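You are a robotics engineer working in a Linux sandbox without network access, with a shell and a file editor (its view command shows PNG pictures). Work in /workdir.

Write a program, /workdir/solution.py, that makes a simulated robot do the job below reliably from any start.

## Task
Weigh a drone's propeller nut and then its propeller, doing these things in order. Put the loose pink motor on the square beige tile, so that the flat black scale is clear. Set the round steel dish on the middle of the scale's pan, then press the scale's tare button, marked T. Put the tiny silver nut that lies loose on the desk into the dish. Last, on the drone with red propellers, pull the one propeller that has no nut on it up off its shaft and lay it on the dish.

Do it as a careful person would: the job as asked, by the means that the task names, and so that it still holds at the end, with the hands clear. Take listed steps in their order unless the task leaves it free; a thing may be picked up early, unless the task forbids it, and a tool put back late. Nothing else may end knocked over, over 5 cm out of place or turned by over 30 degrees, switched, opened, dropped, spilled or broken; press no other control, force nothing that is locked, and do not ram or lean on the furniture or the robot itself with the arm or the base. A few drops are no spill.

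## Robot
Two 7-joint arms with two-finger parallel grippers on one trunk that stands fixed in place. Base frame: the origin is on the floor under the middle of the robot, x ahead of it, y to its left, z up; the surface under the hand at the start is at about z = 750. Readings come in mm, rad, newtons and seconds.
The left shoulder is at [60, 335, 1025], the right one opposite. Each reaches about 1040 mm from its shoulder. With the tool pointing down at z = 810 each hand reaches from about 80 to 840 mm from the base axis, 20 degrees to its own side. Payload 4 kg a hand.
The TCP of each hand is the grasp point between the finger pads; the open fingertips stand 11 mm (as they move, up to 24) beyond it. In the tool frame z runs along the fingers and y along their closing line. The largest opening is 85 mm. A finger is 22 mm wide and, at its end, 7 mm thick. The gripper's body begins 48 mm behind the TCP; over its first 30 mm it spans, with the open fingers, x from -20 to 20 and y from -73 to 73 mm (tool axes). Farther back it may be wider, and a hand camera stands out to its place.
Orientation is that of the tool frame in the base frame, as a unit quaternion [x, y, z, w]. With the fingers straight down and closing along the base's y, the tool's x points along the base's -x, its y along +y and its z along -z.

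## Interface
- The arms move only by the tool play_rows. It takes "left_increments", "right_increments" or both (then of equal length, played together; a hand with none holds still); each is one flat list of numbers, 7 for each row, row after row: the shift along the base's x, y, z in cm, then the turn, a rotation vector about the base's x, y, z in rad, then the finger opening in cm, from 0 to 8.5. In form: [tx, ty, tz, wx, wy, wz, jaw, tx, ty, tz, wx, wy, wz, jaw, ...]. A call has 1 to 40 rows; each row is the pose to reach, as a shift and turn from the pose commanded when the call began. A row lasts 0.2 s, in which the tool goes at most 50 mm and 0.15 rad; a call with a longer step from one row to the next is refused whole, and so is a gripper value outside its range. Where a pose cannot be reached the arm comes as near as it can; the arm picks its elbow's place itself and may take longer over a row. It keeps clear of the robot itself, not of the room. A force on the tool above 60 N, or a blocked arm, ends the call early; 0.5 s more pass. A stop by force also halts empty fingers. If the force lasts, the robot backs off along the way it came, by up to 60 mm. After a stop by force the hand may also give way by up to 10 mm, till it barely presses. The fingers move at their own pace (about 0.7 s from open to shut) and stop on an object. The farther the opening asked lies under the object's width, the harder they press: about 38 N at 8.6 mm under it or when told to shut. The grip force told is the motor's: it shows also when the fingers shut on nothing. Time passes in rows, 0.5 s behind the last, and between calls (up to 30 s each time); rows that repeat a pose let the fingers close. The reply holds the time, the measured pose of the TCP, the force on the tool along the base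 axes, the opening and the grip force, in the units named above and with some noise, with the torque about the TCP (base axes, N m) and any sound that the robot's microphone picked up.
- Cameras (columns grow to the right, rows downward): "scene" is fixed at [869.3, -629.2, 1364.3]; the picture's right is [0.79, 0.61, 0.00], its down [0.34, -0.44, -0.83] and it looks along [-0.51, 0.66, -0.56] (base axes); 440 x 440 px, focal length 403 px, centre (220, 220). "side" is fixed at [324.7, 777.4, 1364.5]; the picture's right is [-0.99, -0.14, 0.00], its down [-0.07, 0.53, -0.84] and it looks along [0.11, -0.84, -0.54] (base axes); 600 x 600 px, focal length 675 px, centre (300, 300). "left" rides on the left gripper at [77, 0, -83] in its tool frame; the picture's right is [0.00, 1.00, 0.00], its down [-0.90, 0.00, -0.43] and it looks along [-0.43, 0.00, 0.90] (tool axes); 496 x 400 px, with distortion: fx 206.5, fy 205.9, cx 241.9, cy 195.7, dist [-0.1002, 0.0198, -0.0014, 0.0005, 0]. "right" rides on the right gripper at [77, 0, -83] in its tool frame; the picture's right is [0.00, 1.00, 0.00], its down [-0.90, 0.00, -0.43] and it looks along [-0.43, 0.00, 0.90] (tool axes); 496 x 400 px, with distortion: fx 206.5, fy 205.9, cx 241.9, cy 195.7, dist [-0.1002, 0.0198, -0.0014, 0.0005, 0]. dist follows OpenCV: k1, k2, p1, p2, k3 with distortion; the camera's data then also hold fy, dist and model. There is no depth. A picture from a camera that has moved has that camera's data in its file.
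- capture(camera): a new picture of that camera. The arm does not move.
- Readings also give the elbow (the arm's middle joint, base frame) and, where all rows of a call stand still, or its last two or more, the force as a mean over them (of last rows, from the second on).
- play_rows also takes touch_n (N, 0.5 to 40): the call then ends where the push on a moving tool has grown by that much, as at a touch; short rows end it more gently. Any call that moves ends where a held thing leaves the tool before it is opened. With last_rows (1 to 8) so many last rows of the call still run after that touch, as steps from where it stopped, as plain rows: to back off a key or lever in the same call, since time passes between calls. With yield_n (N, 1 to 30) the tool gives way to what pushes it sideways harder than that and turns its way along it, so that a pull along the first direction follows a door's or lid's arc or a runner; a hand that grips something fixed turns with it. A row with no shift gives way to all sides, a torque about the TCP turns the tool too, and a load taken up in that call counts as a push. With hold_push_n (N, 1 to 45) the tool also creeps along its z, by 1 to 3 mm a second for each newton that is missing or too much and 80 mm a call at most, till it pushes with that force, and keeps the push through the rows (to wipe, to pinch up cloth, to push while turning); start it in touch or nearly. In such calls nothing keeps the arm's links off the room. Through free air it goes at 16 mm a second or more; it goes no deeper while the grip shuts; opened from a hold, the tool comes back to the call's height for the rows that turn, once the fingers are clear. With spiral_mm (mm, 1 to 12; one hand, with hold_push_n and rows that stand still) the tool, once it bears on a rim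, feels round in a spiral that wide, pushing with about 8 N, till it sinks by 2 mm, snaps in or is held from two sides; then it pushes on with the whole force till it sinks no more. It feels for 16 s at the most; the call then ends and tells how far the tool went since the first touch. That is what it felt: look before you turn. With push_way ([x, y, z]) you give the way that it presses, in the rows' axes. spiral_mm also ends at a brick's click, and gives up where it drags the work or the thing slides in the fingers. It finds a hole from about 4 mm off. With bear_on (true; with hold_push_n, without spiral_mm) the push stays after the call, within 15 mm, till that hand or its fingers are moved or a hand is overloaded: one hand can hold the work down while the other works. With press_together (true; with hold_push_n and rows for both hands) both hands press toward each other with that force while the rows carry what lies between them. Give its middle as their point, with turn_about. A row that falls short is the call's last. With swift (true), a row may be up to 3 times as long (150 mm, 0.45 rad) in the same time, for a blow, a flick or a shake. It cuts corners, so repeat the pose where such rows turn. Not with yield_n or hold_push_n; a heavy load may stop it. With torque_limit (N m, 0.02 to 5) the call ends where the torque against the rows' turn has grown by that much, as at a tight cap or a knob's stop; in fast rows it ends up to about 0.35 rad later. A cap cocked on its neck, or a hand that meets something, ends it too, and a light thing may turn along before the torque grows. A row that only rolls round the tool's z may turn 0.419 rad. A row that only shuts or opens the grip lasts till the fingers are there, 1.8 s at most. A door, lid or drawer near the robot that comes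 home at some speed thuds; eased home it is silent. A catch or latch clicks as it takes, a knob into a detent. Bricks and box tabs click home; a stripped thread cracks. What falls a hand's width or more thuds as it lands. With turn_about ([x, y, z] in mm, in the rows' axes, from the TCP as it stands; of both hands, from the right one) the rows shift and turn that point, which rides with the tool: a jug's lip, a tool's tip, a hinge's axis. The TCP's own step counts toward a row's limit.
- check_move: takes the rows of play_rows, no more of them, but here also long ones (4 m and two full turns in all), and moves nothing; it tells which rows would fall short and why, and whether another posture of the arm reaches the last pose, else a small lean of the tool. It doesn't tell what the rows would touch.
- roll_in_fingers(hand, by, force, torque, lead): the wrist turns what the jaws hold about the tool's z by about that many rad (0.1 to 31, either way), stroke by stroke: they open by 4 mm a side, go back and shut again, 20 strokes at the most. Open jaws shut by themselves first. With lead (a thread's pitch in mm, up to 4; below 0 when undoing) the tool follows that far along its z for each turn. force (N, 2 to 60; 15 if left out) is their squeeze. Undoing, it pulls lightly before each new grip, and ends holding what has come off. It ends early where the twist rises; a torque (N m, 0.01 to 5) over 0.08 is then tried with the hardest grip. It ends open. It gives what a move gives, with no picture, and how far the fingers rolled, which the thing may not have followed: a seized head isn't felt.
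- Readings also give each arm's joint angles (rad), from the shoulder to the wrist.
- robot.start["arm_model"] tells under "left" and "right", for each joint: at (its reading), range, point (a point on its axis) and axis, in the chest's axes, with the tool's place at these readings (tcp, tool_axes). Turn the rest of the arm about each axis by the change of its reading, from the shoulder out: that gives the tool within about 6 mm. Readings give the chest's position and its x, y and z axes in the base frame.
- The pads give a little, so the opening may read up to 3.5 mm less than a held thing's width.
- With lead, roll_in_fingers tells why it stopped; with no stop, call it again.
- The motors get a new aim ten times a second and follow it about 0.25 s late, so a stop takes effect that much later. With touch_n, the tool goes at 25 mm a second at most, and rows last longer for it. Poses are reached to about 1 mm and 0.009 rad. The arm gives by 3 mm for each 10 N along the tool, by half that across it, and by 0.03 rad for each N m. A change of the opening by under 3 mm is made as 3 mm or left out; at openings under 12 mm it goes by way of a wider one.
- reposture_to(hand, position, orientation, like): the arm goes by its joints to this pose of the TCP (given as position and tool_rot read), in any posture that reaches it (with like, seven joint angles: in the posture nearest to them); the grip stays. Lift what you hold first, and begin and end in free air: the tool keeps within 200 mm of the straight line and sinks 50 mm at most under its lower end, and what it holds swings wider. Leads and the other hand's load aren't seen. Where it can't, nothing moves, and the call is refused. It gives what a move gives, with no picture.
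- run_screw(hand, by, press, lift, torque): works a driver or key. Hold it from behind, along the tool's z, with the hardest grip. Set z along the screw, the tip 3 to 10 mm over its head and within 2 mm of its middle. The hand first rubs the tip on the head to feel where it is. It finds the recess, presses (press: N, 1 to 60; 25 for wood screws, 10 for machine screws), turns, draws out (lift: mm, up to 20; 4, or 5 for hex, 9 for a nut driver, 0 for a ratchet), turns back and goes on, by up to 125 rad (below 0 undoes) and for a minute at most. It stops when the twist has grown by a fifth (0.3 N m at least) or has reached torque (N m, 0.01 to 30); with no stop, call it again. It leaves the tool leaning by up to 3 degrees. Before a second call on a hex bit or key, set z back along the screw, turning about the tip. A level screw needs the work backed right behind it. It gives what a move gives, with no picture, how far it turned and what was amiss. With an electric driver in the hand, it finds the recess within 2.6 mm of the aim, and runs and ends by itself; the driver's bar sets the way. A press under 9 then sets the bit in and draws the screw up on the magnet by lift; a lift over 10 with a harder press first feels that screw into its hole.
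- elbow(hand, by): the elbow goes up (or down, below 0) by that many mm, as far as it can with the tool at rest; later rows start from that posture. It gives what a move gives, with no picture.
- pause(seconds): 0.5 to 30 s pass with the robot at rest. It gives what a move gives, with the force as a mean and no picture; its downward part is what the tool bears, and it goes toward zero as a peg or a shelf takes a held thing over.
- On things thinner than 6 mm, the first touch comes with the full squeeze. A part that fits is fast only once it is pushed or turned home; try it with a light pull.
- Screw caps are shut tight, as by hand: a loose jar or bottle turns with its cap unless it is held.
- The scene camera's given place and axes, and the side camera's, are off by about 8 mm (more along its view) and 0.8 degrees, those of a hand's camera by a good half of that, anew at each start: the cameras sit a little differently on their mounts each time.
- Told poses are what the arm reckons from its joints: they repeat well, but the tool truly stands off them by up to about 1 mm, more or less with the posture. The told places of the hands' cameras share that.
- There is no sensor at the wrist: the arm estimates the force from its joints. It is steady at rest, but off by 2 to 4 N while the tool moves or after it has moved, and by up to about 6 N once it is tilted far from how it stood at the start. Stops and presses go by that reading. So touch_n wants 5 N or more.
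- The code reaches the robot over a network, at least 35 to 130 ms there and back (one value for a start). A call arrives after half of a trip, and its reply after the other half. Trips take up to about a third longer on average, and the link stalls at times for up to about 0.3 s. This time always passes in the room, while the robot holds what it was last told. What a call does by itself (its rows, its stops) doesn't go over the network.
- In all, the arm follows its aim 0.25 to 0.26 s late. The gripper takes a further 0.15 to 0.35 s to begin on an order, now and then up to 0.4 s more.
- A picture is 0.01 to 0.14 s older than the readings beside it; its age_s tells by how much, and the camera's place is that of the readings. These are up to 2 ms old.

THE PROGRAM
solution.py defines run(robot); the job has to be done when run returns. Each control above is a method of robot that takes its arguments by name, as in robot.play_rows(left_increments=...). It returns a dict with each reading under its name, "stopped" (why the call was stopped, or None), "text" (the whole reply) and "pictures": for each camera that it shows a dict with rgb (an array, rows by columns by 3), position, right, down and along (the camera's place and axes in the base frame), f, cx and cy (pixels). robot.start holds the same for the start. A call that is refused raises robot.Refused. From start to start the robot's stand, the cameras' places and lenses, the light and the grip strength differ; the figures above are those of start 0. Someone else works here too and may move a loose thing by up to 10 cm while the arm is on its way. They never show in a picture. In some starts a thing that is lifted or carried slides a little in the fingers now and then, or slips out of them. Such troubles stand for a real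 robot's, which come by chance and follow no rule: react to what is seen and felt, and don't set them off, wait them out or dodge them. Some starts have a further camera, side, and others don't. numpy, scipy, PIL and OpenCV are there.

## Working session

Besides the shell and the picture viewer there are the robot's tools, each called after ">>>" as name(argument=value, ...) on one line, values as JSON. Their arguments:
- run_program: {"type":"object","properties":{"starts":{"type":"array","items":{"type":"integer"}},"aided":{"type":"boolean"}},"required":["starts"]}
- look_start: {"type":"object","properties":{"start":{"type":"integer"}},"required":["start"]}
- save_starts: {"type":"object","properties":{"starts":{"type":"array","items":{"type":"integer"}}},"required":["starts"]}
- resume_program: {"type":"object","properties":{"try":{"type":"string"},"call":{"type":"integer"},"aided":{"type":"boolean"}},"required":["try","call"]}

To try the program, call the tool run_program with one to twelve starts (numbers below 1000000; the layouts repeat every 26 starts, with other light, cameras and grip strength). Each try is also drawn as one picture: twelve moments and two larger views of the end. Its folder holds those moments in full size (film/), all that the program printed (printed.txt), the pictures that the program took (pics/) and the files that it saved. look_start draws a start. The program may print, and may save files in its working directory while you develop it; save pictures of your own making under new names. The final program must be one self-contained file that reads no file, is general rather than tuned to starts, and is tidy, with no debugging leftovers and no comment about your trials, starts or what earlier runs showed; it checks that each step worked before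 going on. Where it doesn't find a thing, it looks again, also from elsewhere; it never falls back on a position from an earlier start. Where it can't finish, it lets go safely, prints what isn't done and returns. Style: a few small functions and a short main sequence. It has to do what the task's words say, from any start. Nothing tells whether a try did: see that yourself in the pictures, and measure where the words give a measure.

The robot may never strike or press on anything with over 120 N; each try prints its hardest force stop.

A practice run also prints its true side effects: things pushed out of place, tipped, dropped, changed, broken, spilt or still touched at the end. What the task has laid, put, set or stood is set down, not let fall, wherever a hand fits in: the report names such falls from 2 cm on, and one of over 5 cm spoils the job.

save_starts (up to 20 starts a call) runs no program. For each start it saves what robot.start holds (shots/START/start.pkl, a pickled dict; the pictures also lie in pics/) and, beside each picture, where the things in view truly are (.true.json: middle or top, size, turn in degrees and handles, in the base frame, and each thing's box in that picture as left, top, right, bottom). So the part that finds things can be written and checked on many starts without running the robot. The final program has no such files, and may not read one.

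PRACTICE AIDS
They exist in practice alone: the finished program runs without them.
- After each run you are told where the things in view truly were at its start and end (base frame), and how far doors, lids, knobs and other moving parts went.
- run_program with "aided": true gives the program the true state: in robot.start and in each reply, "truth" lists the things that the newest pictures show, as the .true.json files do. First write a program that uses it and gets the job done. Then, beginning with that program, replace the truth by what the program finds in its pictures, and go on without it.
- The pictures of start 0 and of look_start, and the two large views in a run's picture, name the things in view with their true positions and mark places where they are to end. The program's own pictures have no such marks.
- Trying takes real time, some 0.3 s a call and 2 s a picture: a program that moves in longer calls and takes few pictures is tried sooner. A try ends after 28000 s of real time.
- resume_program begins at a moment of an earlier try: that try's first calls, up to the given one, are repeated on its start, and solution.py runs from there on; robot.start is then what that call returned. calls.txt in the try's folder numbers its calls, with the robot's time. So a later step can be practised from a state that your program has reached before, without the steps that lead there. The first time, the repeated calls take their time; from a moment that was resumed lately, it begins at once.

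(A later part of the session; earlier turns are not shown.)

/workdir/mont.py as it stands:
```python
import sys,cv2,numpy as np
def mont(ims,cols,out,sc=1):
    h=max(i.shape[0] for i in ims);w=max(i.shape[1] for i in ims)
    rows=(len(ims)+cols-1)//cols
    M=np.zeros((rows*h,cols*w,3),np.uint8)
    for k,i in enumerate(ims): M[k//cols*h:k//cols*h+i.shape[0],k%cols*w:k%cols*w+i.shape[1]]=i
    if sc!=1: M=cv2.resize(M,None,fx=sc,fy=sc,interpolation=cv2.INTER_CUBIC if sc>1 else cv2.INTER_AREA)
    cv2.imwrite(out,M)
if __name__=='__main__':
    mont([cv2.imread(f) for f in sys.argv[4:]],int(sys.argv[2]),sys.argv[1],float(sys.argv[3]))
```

>>> run_program(starts=[100,101,102,103,104,105,106,107,108,109])

```text
start 100: the program ran to its end; ended at 362 s after 164 calls; force stops 0; side effects: none; picture: runs/031_start100/film.png
truly, at the start (base frame, mm): spare 2306 motor middle [390.0, 100.0, 774.0], turned -90.0 degrees; ceramic charging tile top [750.0, 40.0, 756.0], turned -90.0 degrees; parts dish middle [380.0, 290.0, 762.0], turned -90.0 degrees; kitchen scale pan top [398.0, 100.0, 768.0], turned -90.0 degrees; kitchen scale tare button middle [294.0, 45.0, 769.0], slid to -0.0 (shut 0.0, open 2.0); propeller nut middle [410.0, -50.0, 754.0], turned -90.0 degrees; nut dish top [380.0, 290.0, 757.0], turned -90.0 degrees; red drone nose starboard motor middle [365.0, -191.0, 776.0], turned to 0.0 degrees (shut 0.0, open 360.0); propeller nut middle [497.0, -213.0, 794.0], turned -90.0 degrees; red tail starboard propeller middle [494.0, -201.0, 786.0], turned -90.0 degrees; red drone power socket middle [515.0, -301.0, 807.0], turned to 8.0 degrees (shut -15.0, open 45.0); red drone nose strap tab middle [427.0, -253.0, 796.0],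 turned to -0.0 degrees (shut 0.0, open 70.0); red drone tail starboard motor middle [497.0, -213.0, 776.0], turned to -0.3 degrees (shut 0.0, open 360.0); red drone power wires middle [504.0, -306.0, 788.0], turned to -0.0 degrees (shut -10.0, open 10.0); red drone tail battery strap middle [461.0, -310.0, 792.0], slid to -0.0 (shut -3.0, open 3.0); red drone nose battery strap middle [422.0, -278.0, 790.0], slid to -0.0 (shut -3.0, open 3.0)
truly, at the end (base frame, mm): spare 2306 motor middle [750.0, 28.0, 762.0], turned -2.0 degrees; ceramic charging tile top [750.0, 40.0, 756.0], turned -90.0 degrees; parts dish middle [399.0, 105.0, 780.0], turned -89.0 degrees; kitchen scale pan top [398.0, 100.0, 768.0], turned -90.0 degrees; kitchen scale tare button middle [294.0, 45.0, 769.0], slid to -0.0 (shut 0.0, open 2.0); propeller nut middle [399.0, 105.0, 779.0], turned -90.0 degrees; nut dish top [399.0, 105.0, 775.0], turned -89.0 degrees; red drone nose starboard motor middle [365.0, -189.0, 776.0], turned to 2.3 degrees (shut 0.0, open 360.0); propeller nut middle [373.0, -424.0, 795.0], turned -90.0 degrees; propeller nut middle [466.0, -390.0, 793.0], turned -90.0 degrees; red drone tail strap tab middle [456.0, -334.0, 797.0], turned to -0.0 degrees (shut 0.0, open 70.0); amber drone nose strap tab middle [434.0, -507.0, 810.0], turned to -0.0 degrees (shut 0.0, open 70.0); amber nose starboard propeller middle [377.0, -412.0, 788.0], turned -90.0 degrees; red tail port propeller middle [462.0, -378.0, 786.0], turned -90.0 degrees; propeller nut middle [334.0, -367.0, 793.0], turned -90.0 degrees; propeller nut middle [506.0, -447.0, 795.0], turned -90.0 degrees
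truly, parts that move: kitchen scale tare button slides from 0 (shut) to 2 (open) mm: -0 at the start, -0 to 1.5 on the way, -0 at the end; red drone nose starboard motor turns from 0 (shut) to 360 (open) degrees: 0 at the start, 0 to 5.3 on the way, 2.3 at the end; red drone power socket turns from -15 (shut) to 45 (open) degrees: 8 at the start, 8 to 8 on the way, 8 at the end; red drone nose strap tab turns from 0 (shut) to 70 (open) degrees: -0 at the start, -0 to -0 on the way, -0 at the end; red drone tail starboard motor turns from 0 (shut) to 360 (open) degrees: -0.3 at the start, -0.3 to 0.8 on the way, 0.3 at the end; red drone power wires turns from -10 (shut) to 10 (open) degrees: -0 at the start, -0 to -0 on the way, -0 at the end; red drone tail battery strap slides from -3 (shut) to 3 (open) mm: -0 at the start, -0 to -0 on the way, -0 at the end; red drone nose battery strap slides from -3 (shut) to 3 (open) mm: -0 at the start, -0 to -0 on the way, -0 at the end

start 101: the program ran to its end; ended at 387 s after 186 calls; force stops 0; side effects: none; picture: runs/031_start101/film.png
truly, at the start (base frame, mm): spare 2306 motor middle [440.0, 50.0, 774.0], turned -90.0 degrees; ceramic charging tile top [800.0, -10.0, 756.0], turned -90.0 degrees; parts dish middle [430.0, 240.0, 762.0], turned -90.0 degrees; kitchen scale pan top [448.0, 50.0, 768.0], turned -90.0 degrees; kitchen scale tare button middle [344.0, -5.0, 769.0], slid to -0.0 (shut 0.0, open 2.0); propeller nut middle [460.0, -100.0, 754.0], turned -90.0 degrees; nut dish top [430.0, 240.0, 757.0], turned -90.0 degrees; red drone nose starboard motor middle [415.0, -241.0, 776.0], turned to 0.0 degrees (shut 0.0, open 360.0); red drone nose strap tab middle [476.0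, -303.0, 796.0], turned to -0.0 degrees (shut 0.0, open 70.0); propeller nut middle [547.0, -263.0, 794.0], turned -90.0 degrees; red tail starboard propeller middle [544.0, -251.0, 786.0], turned -90.0 degrees; red nose starboard propeller middle [408.0, -250.0, 786.0], turned -90.0 degrees; red drone nose battery strap middle [472.0, -328.0, 790.0], slid to -0.0 (shut -3.0, open 3.0); red drone tail starboard motor middle [547.0, -263.0, 776.0], turned to -0.3 degrees (shut 0.0, open 360.0); red drone power socket middle [565.0, -351.0, 807.0], turned to 8.0 degrees (shut -15.0, open 45.0); tied strap bundle middle [531.0, -203.0, 770.0], turned -88.0 degrees
truly, at the end (base frame, mm): spare 2306 motor middle [800.0, -20.0, 762.0], turned -1.0 degrees; ceramic charging tile top [800.0, -10.0, 756.0], turned -90.0 degrees; parts dish middle [450.0, 53.0, 780.0], turned -90.0 degrees; kitchen scale pan top [448.0, 50.0, 768.0], turned -90.0 degrees; kitchen scale tare button middle [344.0, -5.0, 769.0], slid to -0.0 (shut 0.0, open 2.0); propeller nut middle [450.0, 55.0, 779.0], turned 67.0 degrees; nut dish top [450.0, 53.0, 775.0], turned -90.0 degrees; red drone nose starboard motor middle [415.0, -241.0, 776.0], turned to -2.9 degrees (shut 0.0, open 360.0); propeller nut middle [385.0, -419.0, 793.0], turned -90.0 degrees; propeller nut middle [423.0, -474.0, 795.0], turned -90.0 degrees; red nose port propeller middle [389.0, -430.0, 785.0], turned -90.0 degrees; red drone tail strap tab middle [507.0, -385.0, 797.0], turned to -0.0 degrees (shut 0.0, open 70.0); amber nose starboard propeller middle [427.0, -462.0, 788.0], turned -90.0 degrees; red drone nose battery strap middle [472.0, -327.0, 790.0], slid to -0.0 (shut -3.0, open 3.0); red drone tail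 battery strap middle [511.0, -359.0, 792.0], slid to -0.0 (shut -3.0, open 3.0); red drone nose port motor middle [385.0, -418.0, 775.0], turned to 0.3 degrees (shut 0.0, open 360.0)
truly, parts that move: kitchen scale tare button slides from 0 (shut) to 2 (open) mm: -0 at the start, -0 to 1.5 on the way, -0 at the end; red drone nose starboard motor turns from 0 (shut) to 360 (open) degrees: 0 at the start, -3.2 to 0 on the way, -2.9 at the end; red drone nose strap tab turns from 0 (shut) to 70 (open) degrees: -0 at the start, -0 to -0 on the way, -0 at the end; red drone nose battery strap slides from -3 (shut) to 3 (open) mm: -0 at the start, -0 to -0 on the way, -0 at the end; red drone tail starboard motor turns from 0 (shut) to 360 (open) degrees: -0.3 at the start, -0.3 to 1.9 on the way, 1.9 at the end; red drone power socket turns from -15 (shut) to 45 (open) degrees: 8 at the start, 8 to 8 on the way, 8 at the end; red drone tail strap tab turns from 0 (shut) to 70 (open) degrees: -0 at the start, -0 to -0 on the way, -0 at the end; red drone nose port motor turns from 0 (shut) to 360 (open) degrees: 0.3 at the start, 0.3 to 0.3 on the way, 0.3 at the end

start 102: the program ran to its end; ended at 349 s after 163 calls; force stops 0; side effects: none; picture: runs/031_start102/film.png
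truly, at the start (base frame, mm): spare 2306 motor middle [390.0, 100.0, 774.0], turned -90.0 degrees; ceramic charging tile top [750.0, 40.0, 756.0], turned -90.0 degrees; parts dish middle [380.0, 290.0, 762.0], turned -90.0 degrees; kitchen scale pan top [398.0, 100.0, 768.0], turned -90.0 degrees; kitchen scale tare button middle [294.0, 45.0, 769.0], slid to -0.0 (shut 0.0, open 2.0); propeller nut middle [410.0, -50.0, 754.0], turned -90.0 degrees; nut dish top [380.0, 290.0, 757.0], turned -90.0 degrees; red drone nose starboard motor middle [365.0, -191.0, 776.0], turned to 0.0 degrees (shut 0.0, open 360.0); yellow battery middle [545.0, 200.0, 768.0], turned -90.0 degrees; propeller nut middle [497.0, -213.0, 794.0], turned -90.0 degrees; red tail starboard propeller middle [494.0, -201.0, 786.0], turned -90.0 degrees; second speaker middle [678.0, -100.0, 837.0], turned -86.0 degrees; battery checker middle [565.0, 300.0, 766.0], turned 0.0 degrees; red drone tail starboard motor middle [497.0, -213.0, 776.0], turned to -0.3 degrees (shut 0.0, open 360.0); tied strap bundle middle [481.0, -153.0, 770.0], turned -88.0 degrees; red drone power socket middle [515.0, -301.0, 807.0], turned to 8.0 degrees (shut -15.0, open 45.0)
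truly, at the end (base frame, mm): spare 2306 motor middle [749.0, 29.0, 762.0], turned 0.0 degrees; ceramic charging tile top [750.0, 40.0, 756.0], turned -90.0 degrees; parts dish middle [400.0, 103.0, 780.0], turned -88.0 degrees; kitchen scale pan top [398.0, 100.0, 768.0], turned -90.0 degrees; kitchen scale tare button middle [294.0, 45.0, 769.0], slid to -0.0 (shut 0.0, open 2.0); propeller nut middle [400.0, 104.0, 779.0], turned -90.0 degrees; nut dish top [400.0, 103.0, 775.0], turned -88.0 degrees; red drone nose starboard motor middle [365.0, -190.0, 776.0], turned to 2.8 degrees (shut 0.0, open 360.0); propeller nut middle [373.0, -424.0, 795.0], turned -90.0 degrees; propeller nut middle [468.0, -390.0, 793.0], turned -90.0 degrees; red drone tail strap tab middle [457.0, -334.0, 797.0], turned to -0.0 degrees (shut 0.0, open 70.0); amber drone nose strap tab middle [434.0, -507.0, 810.0], turned to -0.0 degrees (shut 0.0, open 70.0); amber nose starboard propeller middle [377.0, -412.0, 788.0], turned -90.0 degrees; red tail port propeller middle [463.0, -378.0, 786.0], turned -90.0 degrees; propeller nut middle [335.0, -368.0, 793.0], turned -90.0 degrees; propeller nut middle [506.0, -447.0, 795.0], turned -90.0 degrees
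truly, parts that move: kitchen scale tare button slides from 0 (shut) to 2 (open) mm: -0 at the start, -0 to 1.5 on the way, -0 at the end; red drone nose starboard motor turns from 0 (shut) to 360 (open) degrees: 0 at the start, 0 to 3.4 on the way, 2.8 at the end; red drone tail starboard motor turns from 0 (shut) to 360 (open) degrees: -0.3 at the start, -0.3 to 0.7 on the way, 0.3 at the end; red drone power socket turns from -15 (shut) to 45 (open) degrees: 8 at the start, 8 to 8 on the way, 8 at the end; spare 2306 motor bell turns from 0 (shut) to 360 (open) degrees: 0 at the start, -0.4 to 0 on the way, -0.3 at the end; red drone tail strap tab turns from 0 (shut) to 70 (open) degrees: -0 at the start, -0 to -0 on the way, -0 at the end; amber drone nose strap tab turns from 0 (shut) to 70 (open) degrees: -0 at the start, -0 to -0 on the way, -0 at the end; charger stop button slides from 0 (shut) to 2 (open) mm: -0 at the start, -0 to -0 on the way, -0 at the end

start 103: the program ran to its end; ended at 360 s after 163 calls; force stops 0; side effects: none; picture: runs/031_start103/film.png
truly, at the start (base frame, mm): spare 2306 motor middle [390.0, 100.0, 774.0], turned -90.0 degrees; ceramic charging tile top [750.0, 40.0, 756.0], turned -90.0 degrees; parts dish middle [380.0, 290.0, 762.0], turned -90.0 degrees; kitchen scale pan top [398.0, 100.0, 768.0], turned -90.0 degrees; kitchen scale tare button middle [294.0, 45.0, 769.0], slid to -0.0 (shut 0.0, open 2.0); propeller nut middle [410.0, -50.0, 754.0], turned -90.0 degrees; nut dish top [380.0, 290.0, 757.0], turned -90.0 degrees; red drone nose starboard motor middle [365.0, -191.0, 776.0], turned to 0.0 degrees (shut 0.0, open 360.0); yellow battery middle [545.0, 200.0, 768.0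], turned -90.0 degrees; spare 2306 motor bell middle [398.0, 100.0, 787.0], turned to 0.0 degrees (shut 0.0, open 360.0); yellow battery red lead middle [551.0, 99.0, 762.0]; yellow battery black lead middle [543.0, 99.0, 758.0]; blue battery middle [635.0, 200.0, 766.0], turned -90.0 degrees; battery checker middle [565.0, 300.0, 766.0], turned 0.0 degrees; charge lead plug middle [612.0, 264.0, 754.0], turned 180.0 degrees; propeller nut middle [497.0, -213.0, 794.0], turned -90.0 degrees
truly, at the end (base frame, mm): spare 2306 motor middle [749.0, 29.0, 762.0], turned 3.0 degrees; ceramic charging tile top [750.0, 40.0, 756.0], turned -90.0 degrees; parts dish middle [398.0, 103.0, 780.0], turned -90.0 degrees; kitchen scale pan top [398.0, 100.0, 768.0], turned -90.0 degrees; kitchen scale tare button middle [294.0, 45.0, 769.0], slid to -0.0 (shut 0.0, open 2.0); propeller nut middle [398.0, 103.0, 779.0], turned -90.0 degrees; nut dish top [398.0, 103.0, 775.0], turned -90.0 degrees; red drone nose starboard motor middle [366.0, -190.0, 776.0], turned to -0.5 degrees (shut 0.0, open 360.0); propeller nut middle [373.0, -424.0, 795.0], turned -90.0 degrees; propeller nut middle [467.0, -390.0, 793.0], turned -90.0 degrees; amber drone nose strap tab middle [434.0, -507.0, 810.0], turned to -0.0 degrees (shut 0.0, open 70.0); red drone tail strap tab middle [457.0, -334.0, 797.0], turned to -0.0 degrees (shut 0.0, open 70.0); amber nose starboard propeller middle [377.0, -412.0, 788.0], turned -90.0 degrees; red tail port propeller middle [463.0, -378.0, 786.0], turned -90.0 degrees; propeller nut middle [335.0, -368.0, 793.0], turned -90.0 degrees; propeller nut middle [506.0, -447.0, 795.0], turned -90.0 degrees
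truly, parts that move: kitchen scale tare button slides from 0 (shut) to 2 (open) mm: -0 at the start, -0 to 1.6 on the way, -0 at the end; red drone nose starboard motor turns from 0 (shut) to 360 (open) degrees: 0 at the start, -2 to 0.4 on the way, -0.5 at the end; spare 2306 motor bell turns from 0 (shut) to 360 (open) degrees: 0 at the start, -2.8 to 0 on the way, -2.8 at the end; red drone tail strap tab turns from 0 (shut) to 70 (open) degrees: -0 at the start, -0 to -0 on the way, -0 at the end; amber drone nose strap tab turns from 0 (shut) to 70 (open) degrees: -0 at the start, -0 to -0 on the way, -0 at the end; charger stop button slides from 0 (shut) to 2 (open) mm: -0 at the start, -0 to -0 on the way, -0 at the end; charger power switch turns from -20 (shut) to 20 (open) degrees: -20 at the start, -20 to -20 on the way, -20 at the end; charger start button slides from 0 (shut) to 2 (open) mm: -0 at the start, -0 to -0 on the way, -0 at the end

start 104: the program ran to its end; ended at 383 s after 180 calls; force stops 0; side effects: none; picture: runs/031_start104/film.png
truly, at the start (base frame, mm): spare 2306 motor middle [390.0, 50.0, 774.0], turned -90.0 degrees; ceramic charging tile top [750.0, -10.0, 756.0], turned -90.0 degrees; parts dish middle [380.0, 240.0, 762.0], turned -90.0 degrees; kitchen scale pan top [398.0, 50.0, 768.0], turned -90.0 degrees; kitchen scale tare button middle [294.0, -5.0, 769.0], slid to -0.0 (shut 0.0, open 2.0); propeller nut middle [410.0, -100.0, 754.0], turned -90.0 degrees; nut dish top [380.0, 240.0, 757.0], turned -90.0 degrees; red drone nose starboard motor middle [365.0, -241.0, 776.0], turned to 0.0 degrees (shut 0.0, open 360.0); red drone power socket middle [515.0, -351.0, 807.0], turned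 to 8.0 degrees (shut -15.0, open 45.0); propeller nut middle [497.0, -263.0, 794.0], turned -90.0 degrees; red tail starboard propeller middle [494.0, -251.0, 786.0], turned -90.0 degrees; red drone power wires middle [504.0, -356.0, 788.0], turned to -0.0 degrees (shut -10.0, open 10.0); red drone nose strap tab middle [427.0, -303.0, 796.0], turned to -0.0 degrees (shut 0.0, open 70.0); red drone tail battery strap middle [461.0, -360.0, 792.0], slid to -0.0 (shut -3.0, open 3.0); red drone tail strap tab middle [457.0, -385.0, 797.0], turned to -0.0 degrees (shut 0.0, open 70.0); red drone tail starboard motor middle [497.0, -263.0, 776.0], turned to -0.3 degrees (shut 0.0, open 360.0)
truly, at the end (base frame, mm): spare 2306 motor middle [751.0, -20.0, 762.0], turned 7.0 degrees; ceramic charging tile top [750.0, -10.0, 756.0], turned -90.0 degrees; parts dish middle [399.0, 53.0, 780.0], turned -89.0 degrees; kitchen scale pan top [398.0, 50.0, 768.0], turned -90.0 degrees; kitchen scale tare button middle [294.0, -5.0, 769.0], slid to -0.0 (shut 0.0, open 2.0); propeller nut middle [400.0, 52.0, 779.0], turned -90.0 degrees; nut dish top [399.0, 53.0, 775.0], turned -89.0 degrees; red drone nose starboard motor middle [365.0, -240.0, 776.0], turned to 3.3 degrees (shut 0.0, open 360.0); red drone tail strap tab middle [457.0, -384.0, 797.0], turned to -0.0 degrees (shut 0.0, open 70.0); propeller nut middle [468.0, -440.0, 793.0], turned -90.0 degrees; red drone tail battery strap middle [461.0, -359.0, 792.0], slid to -0.0 (shut -3.0, open 3.0); red drone power socket middle [515.0, -351.0, 807.0], turned to 8.0 degrees (shut -15.0, open 45.0); propeller nut middle [373.0, -474.0, 795.0], turned -90.0 degrees; red drone nose battery strap middle [422.0, -327.0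, 790.0], slid to -0.0 (shut -3.0, open 3.0); red tail port propeller middle [463.0, -428.0, 786.0], turned -90.0 degrees; propeller nut middle [335.0, -418.0, 793.0], turned -89.0 degrees
truly, parts that move: kitchen scale tare button slides from 0 (shut) to 2 (open) mm: -0 at the start, -0 to 1.5 on the way, -0 at the end; red drone nose starboard motor turns from 0 (shut) to 360 (open) degrees: 0 at the start, 0 to 4.8 on the way, 3.3 at the end; red drone power socket turns from -15 (shut) to 45 (open) degrees: 8 at the start, 8 to 8 on the way, 8 at the end; red drone power wires turns from -10 (shut) to 10 (open) degrees: -0 at the start, -0 to -0 on the way, -0 at the end; red drone nose strap tab turns from 0 (shut) to 70 (open) degrees: -0 at the start, -0 to -0 on the way, -0 at the end; red drone tail battery strap slides from -3 (shut) to 3 (open) mm: -0 at the start, -0 to -0 on the way, -0 at the end; red drone tail strap tab turns from 0 (shut) to 70 (open) degrees: -0 at the start, -0 to -0 on the way, -0 at the end; red drone tail starboard motor turns from 0 (shut) to 360 (open) degrees: -0.3 at the start, -0.3 to 1.5 on the way, 1.4 at the end

start 105: the program ran to its end; ended at 348 s after 163 calls; force stops 0; side effects: none; picture: runs/031_start105/film.png
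truly, at the start (base frame, mm): spare 2306 motor middle [440.0, 50.0, 774.0], turned -90.0 degrees; ceramic charging tile top [800.0, -10.0, 756.0], turned -90.0 degrees; parts dish middle [430.0, 240.0, 762.0], turned -90.0 degrees; kitchen scale pan top [448.0, 50.0, 768.0], turned -90.0 degrees; kitchen scale tare button middle [344.0, -5.0, 769.0], slid to -0.0 (shut 0.0, open 2.0); propeller nut middle [460.0, -100.0, 754.0], turned -90.0 degrees; nut dish top [430.0, 240.0, 757.0], turned -90.0 degrees; red drone nose starboard motor middle [415.0, -241.0, 776.0], turned to 0.0 degrees (shut 0.0, open 360.0); propeller nut middle [547.0, -263.0, 794.0], turned -90.0 degrees; red tail starboard propeller middle [544.0, -251.0, 786.0], turned -90.0 degrees; red drone nose strap tab middle [477.0, -303.0, 796.0], turned to -0.0 degrees (shut 0.0, open 70.0); red drone power socket middle [565.0, -351.0, 807.0], turned to 8.0 degrees (shut -15.0, open 45.0); red drone tail starboard motor middle [547.0, -263.0, 776.0], turned to -0.3 degrees (shut 0.0, open 360.0); red drone nose battery strap middle [472.0, -328.0, 790.0], slid to -0.0 (shut -3.0, open 3.0); red drone tail battery strap middle [511.0, -360.0, 792.0], slid to -0.0 (shut -3.0, open 3.0); red drone power wires middle [554.0, -356.0, 788.0], turned to -0.0 degrees (shut -10.0, open 10.0)
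truly, at the end (base frame, mm): spare 2306 motor middle [800.0, -19.0, 762.0], turned -7.0 degrees; ceramic charging tile top [800.0, -10.0, 756.0], turned -90.0 degrees; parts dish middle [450.0, 51.0, 780.0], turned -87.0 degrees; kitchen scale pan top [448.0, 50.0, 768.0], turned -90.0 degrees; kitchen scale tare button middle [344.0, -5.0, 769.0], slid to -0.0 (shut 0.0, open 2.0); propeller nut middle [450.0, 50.0, 779.0], turned -91.0 degrees; nut dish top [450.0, 51.0, 775.0], turned -87.0 degrees; red drone nose starboard motor middle [415.0, -240.0, 776.0], turned to -1.2 degrees (shut 0.0, open 360.0); propeller nut middle [385.0, -418.0, 793.0], turned -90.0 degrees; propeller nut middle [423.0, -474.0, 795.0], turned -90.0 degrees; red nose port propeller middle [389.0, -430.0, 785.0], turned -90.0 degrees; red drone tail strap tab middle [507.0, -384.0, 797.0], turned to -0.0 degrees (shut 0.0, open 70.0); amber nose starboard propeller middle [427.0, -462.0, 788.0], turned -90.0 degrees; red drone nose battery strap middle [472.0, -327.0, 790.0], slid to -0.0 (shut -3.0, open 3.0); red drone tail battery strap middle [511.0, -359.0, 792.0], slid to 0.0 (shut -3.0, open 3.0); red drone nose port motor middle [385.0, -418.0, 775.0], turned to 0.3 degrees (shut 0.0, open 360.0)
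truly, parts that move: kitchen scale tare button slides from 0 (shut) to 2 (open) mm: -0 at the start, -0 to 1.5 on the way, -0 at the end; red drone nose starboard motor turns from 0 (shut) to 360 (open) degrees: 0 at the start, -3.2 to 0 on the way, -1.2 at the end; red drone nose strap tab turns from 0 (shut) to 70 (open) degrees: -0 at the start, -0 to -0 on the way, -0 at the end; red drone power socket turns from -15 (shut) to 45 (open) degrees: 8 at the start, 8 to 8 on the way, 8 at the end; red drone tail starboard motor turns from 0 (shut) to 360 (open) degrees: -0.3 at the start, -0.3 to 0.8 on the way, 0.4 at the end; red drone nose battery strap slides from -3 (shut) to 3 (open) mm: -0 at the start, -0 to -0 on the way, -0 at the end; red drone tail battery strap slides from -3 (shut) to 3 (open) mm: -0 at the start, -0 to -0 on the way, 0 at the end; red drone power wires turns from -10 (shut) to 10 (open) degrees: -0 at the start, -0 to -0 on the way, -0 at the end

start 106: the program ran to its end; ended at 404 s after 182 calls; force stops 0; side effects: none; picture: runs/031_start106/film.png
truly, at the start (base frame, mm): spare 2306 motor middle [390.0, 100.0, 774.0], turned -90.0 degrees; ceramic charging tile top [750.0, 40.0, 756.0], turned -90.0 degrees; parts dish middle [380.0, 290.0, 762.0], turned -90.0 degrees; kitchen scale pan top [398.0, 100.0, 768.0], turned -90.0 degrees; kitchen scale tare button middle [294.0, 45.0, 769.0], slid to -0.0 (shut 0.0, open 2.0); propeller nut middle [410.0, -50.0, 754.0], turned -90.0 degrees; nut dish top [380.0, 290.0, 757.0], turned -90.0 degrees; red drone nose starboard motor middle [365.0, -191.0, 776.0], turned to 0.0 degrees (shut 0.0, open 360.0); propeller nut middle [497.0, -213.0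, 794.0], turned -90.0 degrees; red drone power socket middle [515.0, -301.0, 807.0], turned to 8.0 degrees (shut -15.0, open 45.0); red tail starboard propeller middle [494.0, -201.0, 786.0], turned -90.0 degrees; red drone nose strap tab middle [427.0, -253.0, 796.0], turned to -0.0 degrees (shut 0.0, open 70.0); red drone tail starboard motor middle [497.0, -213.0, 776.0], turned to -0.3 degrees (shut 0.0, open 360.0); radio pitch stick middle [626.0, 414.0, 814.0], turned to -0.0 degrees (shut -25.0, open 25.0); red drone power wires middle [504.0, -306.0, 788.0], turned to -0.0 degrees (shut -10.0, open 10.0); red drone tail battery strap middle [461.0, -310.0, 792.0], slid to -0.0 (shut -3.0, open 3.0)
truly, at the end (base frame, mm): spare 2306 motor middle [754.0, 29.0, 762.0], turned 12.0 degrees; ceramic charging tile top [750.0, 40.0, 756.0], turned -90.0 degrees; parts dish middle [400.0, 104.0, 780.0], turned -90.0 degrees; kitchen scale pan top [398.0, 100.0, 768.0], turned -90.0 degrees; kitchen scale tare button middle [294.0, 45.0, 769.0], slid to -0.0 (shut 0.0, open 2.0); propeller nut middle [400.0, 106.0, 779.0], turned -90.0 degrees; nut dish top [400.0, 104.0, 775.0], turned -90.0 degrees; red drone nose starboard motor middle [366.0, -189.0, 776.0], turned to 0.8 degrees (shut 0.0, open 360.0); propeller nut middle [373.0, -424.0, 795.0], turned -91.0 degrees; propeller nut middle [467.0, -390.0, 793.0], turned -90.0 degrees; red drone tail strap tab middle [456.0, -334.0, 797.0], turned to -0.0 degrees (shut 0.0, open 70.0); amber drone nose strap tab middle [434.0, -507.0, 810.0], turned to -0.0 degrees (shut 0.0, open 70.0); amber nose starboard propeller middle [378.0, -412.0, 788.0], turned -91.0 degrees; red tail port propeller middle [462.0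, -378.0, 786.0], turned -90.0 degrees; propeller nut middle [506.0, -447.0, 795.0], turned -90.0 degrees; propeller nut middle [334.0, -367.0, 793.0], turned -89.0 degrees
truly, parts that move: kitchen scale tare button slides from 0 (shut) to 2 (open) mm: -0 at the start, -0 to 1.6 on the way, -0 at the end; red drone nose starboard motor turns from 0 (shut) to 360 (open) degrees: 0 at the start, 0 to 7.6 on the way, 0.8 at the end; red drone power socket turns from -15 (shut) to 45 (open) degrees: 8 at the start, 8 to 8 on the way, 8 at the end; red drone nose strap tab turns from 0 (shut) to 70 (open) degrees: -0 at the start, -0 to -0 on the way, -0 at the end; red drone tail starboard motor turns from 0 (shut) to 360 (open) degrees: -0.3 at the start, -0.3 to 2.6 on the way, 2.6 at the end; radio pitch stick turns from -25 (shut) to 25 (open) degrees: -0 at the start, -0 to -0 on the way, -0 at the end; red drone power wires turns from -10 (shut) to 10 (open) degrees: -0 at the start, -0 to -0 on the way, -0 at the end; red drone tail battery strap slides from -3 (shut) to 3 (open) mm: -0 at the start, -0 to -0 on the way, -0 at the end

start 107: the program ran to its end; ended at 362 s after 164 calls; force stops 0; side effects: none; picture: runs/031_start107/film.png
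truly, at the start (base frame, mm): spare 2306 motor middle [390.0, 50.0, 774.0], turned -90.0 degrees; ceramic charging tile top [750.0, -10.0, 756.0], turned -90.0 degrees; parts dish middle [380.0, 240.0, 762.0], turned -90.0 degrees; kitchen scale pan top [398.0, 50.0, 768.0], turned -90.0 degrees; kitchen scale tare button middle [294.0, -5.0, 769.0], slid to -0.0 (shut 0.0, open 2.0); propeller nut middle [410.0, -100.0, 754.0], turned -90.0 degrees; nut dish top [380.0, 240.0, 757.0], turned -90.0 degrees; red drone nose starboard motor middle [365.0, -241.0, 776.0], turned to 0.0 degrees (shut 0.0, open 360.0); yellow battery middle [545.0, 150.0, 768.0], turned -90.0 degrees; propeller nut middle [497.0, -263.0, 794.0], turned -90.0 degrees; red tail starboard propeller middle [494.0, -251.0, 786.0], turned -90.0 degrees; red drone nose strap tab middle [426.0, -303.0, 796.0], turned to -0.0 degrees (shut 0.0, open 70.0); red drone power socket middle [515.0, -351.0, 807.0], turned to 8.0 degrees (shut -15.0, open 45.0); battery checker middle [565.0, 250.0, 766.0], turned 0.0 degrees; red drone tail starboard motor middle [497.0, -263.0, 776.0], turned to -0.3 degrees (shut 0.0, open 360.0); red drone nose battery strap middle [422.0, -328.0, 790.0], slid to -0.0 (shut -3.0, open 3.0)
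truly, at the end (base frame, mm): spare 2306 motor middle [749.0, -18.0, 762.0], turned 0.0 degrees; ceramic charging tile top [750.0, -10.0, 756.0], turned -90.0 degrees; parts dish middle [399.0, 53.0, 780.0], turned -88.0 degrees; kitchen scale pan top [398.0, 50.0, 768.0], turned -90.0 degrees; kitchen scale tare button middle [294.0, -5.0, 769.0], slid to -0.0 (shut 0.0, open 2.0); propeller nut middle [399.0, 53.0, 779.0], turned -89.0 degrees; nut dish top [399.0, 53.0, 775.0], turned -88.0 degrees; red drone nose starboard motor middle [365.0, -241.0, 776.0], turned to -0.8 degrees (shut 0.0, open 360.0); red drone tail strap tab middle [457.0, -385.0, 797.0], turned to -0.0 degrees (shut 0.0, open 70.0); red drone tail battery strap middle [461.0, -360.0, 792.0], slid to 0.0 (shut -3.0, open 3.0); propeller nut middle [468.0, -440.0, 793.0], turned -90.0 degrees; red drone power socket middle [515.0, -351.0, 807.0], turned to 8.0 degrees (shut -15.0, open 45.0); propeller nut middle [373.0, -474.0, 795.0], turned -90.0 degrees; red drone nose battery strap middle [422.0, -328.0, 790.0], slid to -0.0 (shut -3.0, open 3.0); red tail port propeller middle [463.0, -429.0, 786.0], turned -90.0 degrees; propeller nut middle [335.0, -419.0, 793.0], turned -89.0 degrees
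truly, parts that move: kitchen scale tare button slides from 0 (shut) to 2 (open) mm: -0 at the start, -0 to 1.5 on the way, -0 at the end; red drone nose starboard motor turns from 0 (shut) to 360 (open) degrees: 0 at the start, -2.3 to 0 on the way, -0.8 at the end; red drone nose strap tab turns from 0 (shut) to 70 (open) degrees: -0 at the start, -0 to -0 on the way, -0 at the end; red drone power socket turns from -15 (shut) to 45 (open) degrees: 8 at the start, 8 to 8 on the way, 8 at the end; red drone tail starboard motor turns from 0 (shut) to 360 (open) degrees: -0.3 at the start, -0.3 to 1.2 on the way, 0.7 at the end; red drone nose battery strap slides from -3 (shut) to 3 (open) mm: -0 at the start, -0 to -0 on the way, -0 at the end; red drone tail strap tab turns from 0 (shut) to 70 (open) degrees: -0 at the start, -0 to -0 on the way, -0 at the end; red drone tail battery strap slides from -3 (shut) to 3 (open) mm: -0 at the start, -0 to -0 on the way, 0 at the end

start 108: the program ran to its end; ended at 362 s after 164 calls; force stops 0; side effects: none; picture: runs/031_start108/film.png
truly, at the start (base frame, mm): spare 2306 motor middle [440.0, 50.0, 774.0], turned -90.0 degrees; ceramic charging tile top [800.0, -10.0, 756.0], turned -90.0 degrees; parts dish middle [430.0, 240.0, 762.0], turned -90.0 degrees; kitchen scale pan top [448.0, 50.0, 768.0], turned -90.0 degrees; kitchen scale tare button middle [344.0, -5.0, 769.0], slid to -0.0 (shut 0.0, open 2.0); propeller nut middle [460.0, -100.0, 754.0], turned -90.0 degrees; nut dish top [430.0, 240.0, 757.0], turned -90.0 degrees; red drone nose starboard motor middle [415.0, -241.0, 776.0], turned to 0.0 degrees (shut 0.0, open 360.0); yellow battery middle [595.0, 150.0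, 768.0], turned -90.0 degrees; red drone nose strap tab middle [476.0, -303.0, 796.0], turned to -0.0 degrees (shut 0.0, open 70.0); spare 2306 motor bell middle [448.0, 50.0, 787.0], turned to 0.0 degrees (shut 0.0, open 360.0); red drone nose battery strap middle [472.0, -328.0, 790.0], slid to -0.0 (shut -3.0, open 3.0); red nose starboard propeller middle [408.0, -250.0, 786.0], turned -90.0 degrees; red drone tail battery strap middle [511.0, -360.0, 792.0], slid to -0.0 (shut -3.0, open 3.0); propeller nut middle [547.0, -263.0, 794.0], turned -90.0 degrees; red drone power socket middle [565.0, -351.0, 807.0], turned to 8.0 degrees (shut -15.0, open 45.0)
truly, at the end (base frame, mm): spare 2306 motor middle [798.0, -19.0, 762.0], turned -7.0 degrees; ceramic charging tile top [800.0, -10.0, 756.0], turned -90.0 degrees; parts dish middle [449.0, 54.0, 780.0], turned -89.0 degrees; kitchen scale pan top [448.0, 50.0, 768.0], turned -90.0 degrees; kitchen scale tare button middle [344.0, -5.0, 769.0], slid to -0.0 (shut 0.0, open 2.0); propeller nut middle [449.0, 54.0, 779.0], turned -89.0 degrees; nut dish top [449.0, 54.0, 775.0], turned -89.0 degrees; red drone nose starboard motor middle [416.0, -241.0, 776.0], turned to -2.0 degrees (shut 0.0, open 360.0); propeller nut middle [386.0, -419.0, 793.0], turned -88.0 degrees; propeller nut middle [423.0, -474.0, 795.0], turned -91.0 degrees; red nose port propeller middle [391.0, -430.0, 785.0], turned -88.0 degrees; red drone tail strap tab middle [508.0, -384.0, 797.0], turned to -0.0 degrees (shut 0.0, open 70.0); amber nose starboard propeller middle [428.0, -462.0, 788.0], turned -91.0 degrees; red drone nose battery strap middle [473.0, -327.0, 790.0], slid to -0.0 (shut -3.0, open 3.0); red drone nose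 port motor middle [386.0, -419.0, 775.0], turned to 1.5 degrees (shut 0.0, open 360.0); red drone tail battery strap middle [512.0, -359.0, 792.0], slid to 0.0 (shut -3.0, open 3.0)
truly, parts that move: kitchen scale tare button slides from 0 (shut) to 2 (open) mm: -0 at the start, -0 to 1.6 on the way, -0 at the end; red drone nose starboard motor turns from 0 (shut) to 360 (open) degrees: 0 at the start, -2 to 0 on the way, -2 at the end; red drone nose strap tab turns from 0 (shut) to 70 (open) degrees: -0 at the start, -0 to -0 on the way, -0 at the end; spare 2306 motor bell turns from 0 (shut) to 360 (open) degrees: 0 at the start, -1.4 to 0.1 on the way, 0.1 at the end; red drone nose battery strap slides from -3 (shut) to 3 (open) mm: -0 at the start, -0 to -0 on the way, -0 at the end; red drone tail battery strap slides from -3 (shut) to 3 (open) mm: -0 at the start, -0 to -0 on the way, 0 at the end; red drone power socket turns from -15 (shut) to 45 (open) degrees: 8 at the start, 8 to 8 on the way, 8 at the end; red drone tail strap tab turns from 0 (shut) to 70 (open) degrees: -0 at the start, -0 to -0 on the way, -0 at the end

start 109: the program ran to its end; ended at 357 s after 163 calls; force stops 0; side effects: none; picture: runs/031_start109/film.png
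truly, at the start (base frame, mm): spare 2306 motor middle [390.0, 100.0, 774.0], turned -90.0 degrees; ceramic charging tile top [750.0, 40.0, 756.0], turned -90.0 degrees; parts dish middle [380.0, 290.0, 762.0], turned -90.0 degrees; kitchen scale pan top [398.0, 100.0, 768.0], turned -90.0 degrees; kitchen scale tare button middle [294.0, 45.0, 769.0], slid to -0.0 (shut 0.0, open 2.0); propeller nut middle [410.0, -50.0, 754.0], turned -90.0 degrees; nut dish top [380.0, 290.0, 757.0], turned -90.0 degrees; red drone nose starboard motor middle [365.0, -191.0, 776.0], turned to 0.0 degrees (shut 0.0, open 360.0); red drone nose strap tab middle [427.0, -253.0, 796.0], turned to -0.0 degrees (shut 0.0, open 70.0); propeller nut middle [497.0, -213.0, 794.0], turned -90.0 degrees; red nose starboard propeller middle [358.0, -200.0, 786.0], turned -90.0 degrees; red tail starboard propeller middle [494.0, -201.0, 786.0], turned -90.0 degrees; red drone nose battery strap middle [422.0, -278.0, 790.0], slid to -0.0 (shut -3.0, open 3.0); red drone tail starboard motor middle [497.0, -213.0, 776.0], turned to -0.3 degrees (shut 0.0, open 360.0); red drone power socket middle [515.0, -301.0, 807.0], turned to 8.0 degrees (shut -15.0, open 45.0); tied strap bundle middle [481.0, -153.0, 770.0], turned -88.0 degrees
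truly, at the end (base frame, mm): spare 2306 motor middle [751.0, 30.0, 762.0], turned 0.0 degrees; ceramic charging tile top [750.0, 40.0, 756.0], turned -90.0 degrees; parts dish middle [400.0, 104.0, 780.0], turned -89.0 degrees; kitchen scale pan top [398.0, 100.0, 768.0], turned -90.0 degrees; kitchen scale tare button middle [294.0, 45.0, 769.0], slid to -0.0 (shut 0.0, open 2.0); propeller nut middle [400.0, 105.0, 779.0], turned -90.0 degrees; nut dish top [400.0, 104.0, 775.0], turned -89.0 degrees; red drone nose starboard motor middle [365.0, -191.0, 776.0], turned to -5.3 degrees (shut 0.0, open 360.0); propeller nut middle [373.0, -424.0, 795.0], turned -90.0 degrees; propeller nut middle [469.0, -390.0, 793.0], turned -90.0 degrees; red drone tail strap tab middle [457.0, -334.0, 797.0], turned to -0.0 degrees (shut 0.0, open 70.0); amber drone nose strap tab middle [434.0, -507.0, 810.0], turned to -0.0 degrees (shut 0.0, open 70.0); amber nose starboard propeller middle [377.0, -412.0, 788.0], turned -90.0 degrees; red tail port propeller middle [464.0, -378.0, 786.0], turned -90.0 degrees; propeller nut middle [336.0, -369.0, 793.0], turned -89.0 degrees; propeller nut middle [506.0, -446.0, 795.0], turned -90.0 degrees
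truly, parts that move: kitchen scale tare button slides from 0 (shut) to 2 (open) mm: -0 at the start, -0 to 1.5 on the way, -0 at the end; red drone nose starboard motor turns from 0 (shut) to 360 (open) degrees: 0 at the start, -5.3 to 0 on the way, -5.3 at the end; red drone nose strap tab turns from 0 (shut) to 70 (open) degrees: -0 at the start, -0 to -0 on the way, -0 at the end; red drone nose battery strap slides from -3 (shut) to 3 (open) mm: -0 at the start, -0 to -0 on the way, -0 at the end; red drone tail starboard motor turns from 0 (shut) to 360 (open) degrees: -0.3 at the start, -0.3 to 0.8 on the way, 0.8 at the end; red drone power socket turns from -15 (shut) to 45 (open) degrees: 8 at the start, 8 to 8 on the way, 8 at the end; amber drone nose strap tab turns from 0 (shut) to 70 (open) degrees: -0 at the start, -0 to -0 on the way, -0 at the end; red drone tail strap tab turns from 0 (shut) to 70 (open) degrees: -0 at the start, -0 to -0 on the way, -0 at the end
```

```bash
cd /workdir && ls runs/031_start101 runs/031_start101/pics | head -30; head -c 1500 runs/031_start101/calls.txt; wc -c runs/031*/printed.txt; cat > last.py <<'E'
import sys,glob,cv2,numpy as np
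from mont import mont
ims=[]
for d in sys.argv[1:]:
    f=sorted(glob.glob(d+'/pics/*.png')+glob.glob(d+'/pics/*.jpg'))[-1]
    im=cv2.imread(f)[0:260,110:370].copy();cv2.putText(im,d.split('start')[-1],(4,250),0,.6,(0,255,255),2);ims.append(im)
mont(ims,5 if len(ims)<=10 else 4,'m.png',1.1)
E
python last.py runs/031*
```

```text
runs/031_start101:
calls.txt
film
film.png
pics
printed.txt
solution.py

runs/031_start101/pics:
000_left.json
000_left.png
000_right.json
000_right.png
000_scene.json
000_scene.png
000_side.json
000_side.png
012_left.json
012_left.png
014_left.json
014_left.png
016_left.json
016_left.png
019_left.json
019_left.png
021_left.json
021_left.png
023_left.json
023_left.png
027_left.json
1 1.0 s play_rows
2 5.1 s play_rows
3 6.8 s reposture_to
4 7.5 s play_rows
5 11.7 s play_rows
6 12.6 s reposture_to
7 13.3 s play_rows
8 17.5 s play_rows
9 17.5 s capture
10 19.7 s play_rows
11 19.7 s capture
12 22.3 s play_rows
13 22.4 s capture
14 25.2 s play_rows
15 25.2 s capture
16 27.4 s play_rows
17 27.4 s capture
18 29.8 s play_rows
19 29.9 s capture
20 33.7 s play_rows
21 34.8 s play_rows
22 34.9 s capture
23 45.4 s play_rows
24 48.4 s play_rows
25 48.5 s capture
26 50.6 s check_move
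27 50.7 s check_move
28 50.7 s check_move
29 53.8 s play_rows
30 58.2 s play_rows
31 58.2 s capture
32 64.4 s play_rows
33 65.1 s play_rows
34 67.3 s play_rows
35 68.5 s play_rows
36 72.0 s play_rows
37 77.7 s play_rows
38 79.5 s play_rows
39 81.1 s play_rows
40 82.6 s play_rows
41 84.0 s play_rows
42 85.5 s play_rows
43 85.6 s capture
44 87.0 s play_rows
45 87.0 s capture
46 94.8 s play_rows
47 97.1 s play_rows
48 97.1 s capture
49 105.2 s play_rows
50 106.9 s play_rows
51 110.4 s play_rows
52 110.5 s capture
53 111.1 s check_move
54 111.2 s check_move
55 111.2 s check_move
56 115.5 s play_rows
57 118.9 s play_rows
58 118.9 s capture
59 126.7 s play_rows
60 127.4 s play_rows
61 129.2 s play_rows
62 131.5 s play_rows
63 133.9 s play_rows
64 138.7 s play_rows
65 140.3 s play_rows
66 141.8 s play_rows
67 143.3 s play_rows
68 144.8 s play_rows
69 149.1 s play_rows
70 149.2 s capture
71 157.7 s play_rows
72 159.1 s play_rows
73 159.1 s capture
74 160.4 s play_rows
75 164.3 s play_rows
76 1640 runs/031_start100/printed.txt
0 runs/031_start101/printed.txt
0 runs/031_start102/printed.txt
0 runs/031_start103/printed.txt
0 runs/031_start104/printed.txt
0 runs/031_start105/printed.txt
0 runs/031_start106/printed.txt
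0 runs/031_start107/printed.txt
0 runs/031_start108/printed.txt
0 runs/031_start109/printed.txt
0 total
```

View /workdir/m.png

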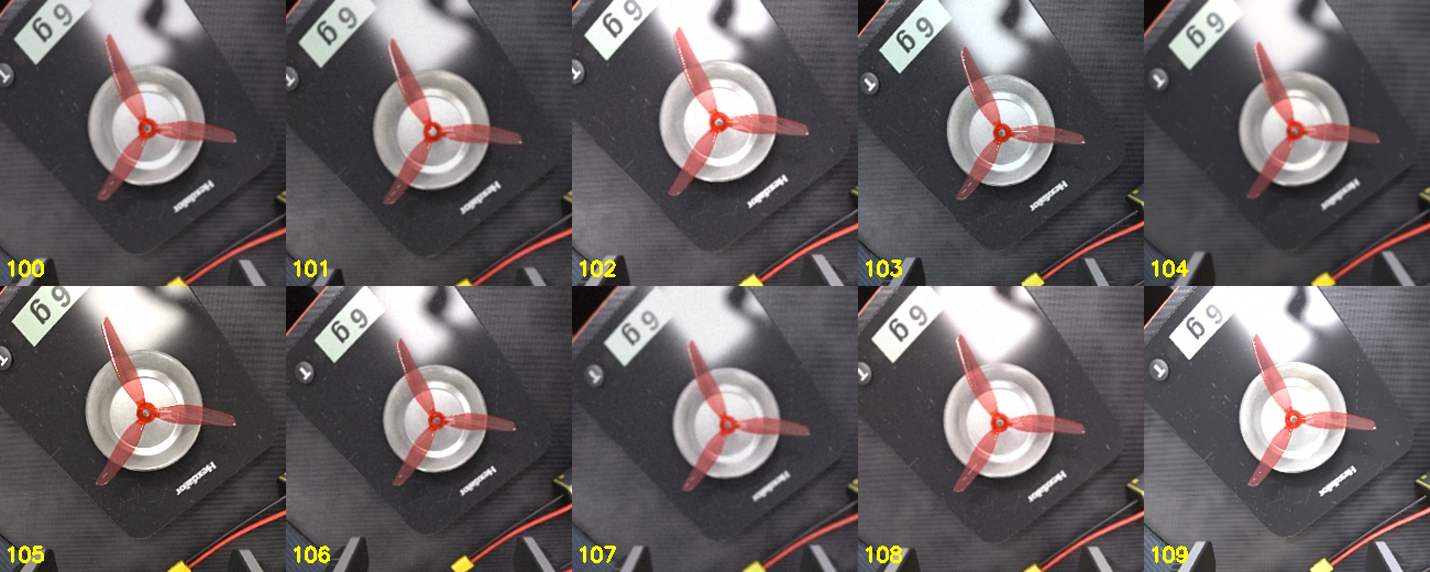

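```bash
cd /workdir && cat > seq.py <<'E'
import sys,glob,cv2,numpy as np,json,os
from mont import mont
d=sys.argv[1];ims=[]
fs=[f for f in sorted(glob.glob(d+'/pics/*.png')) if not os.path.basename(f).startswith('000')]
L=[f for f in fs if 'left' in f][6:];R=[f for f in fs if 'right' in f][6:]
for f in L+R:
    im=cv2.imread(f)[0:300,70:420].copy();cv2.putText(im,os.path.basename(f)[:5],(4,20),0,.7,(0,255,255),2);ims.append(im)
mont(ims,7,sys.argv[2],.58)
E
python seq.py runs/031_start101 m1.png; python seq.py runs/031_start104 m2.png; python seq.py runs/031_start106 m3.png
```

```text
(no output)
```

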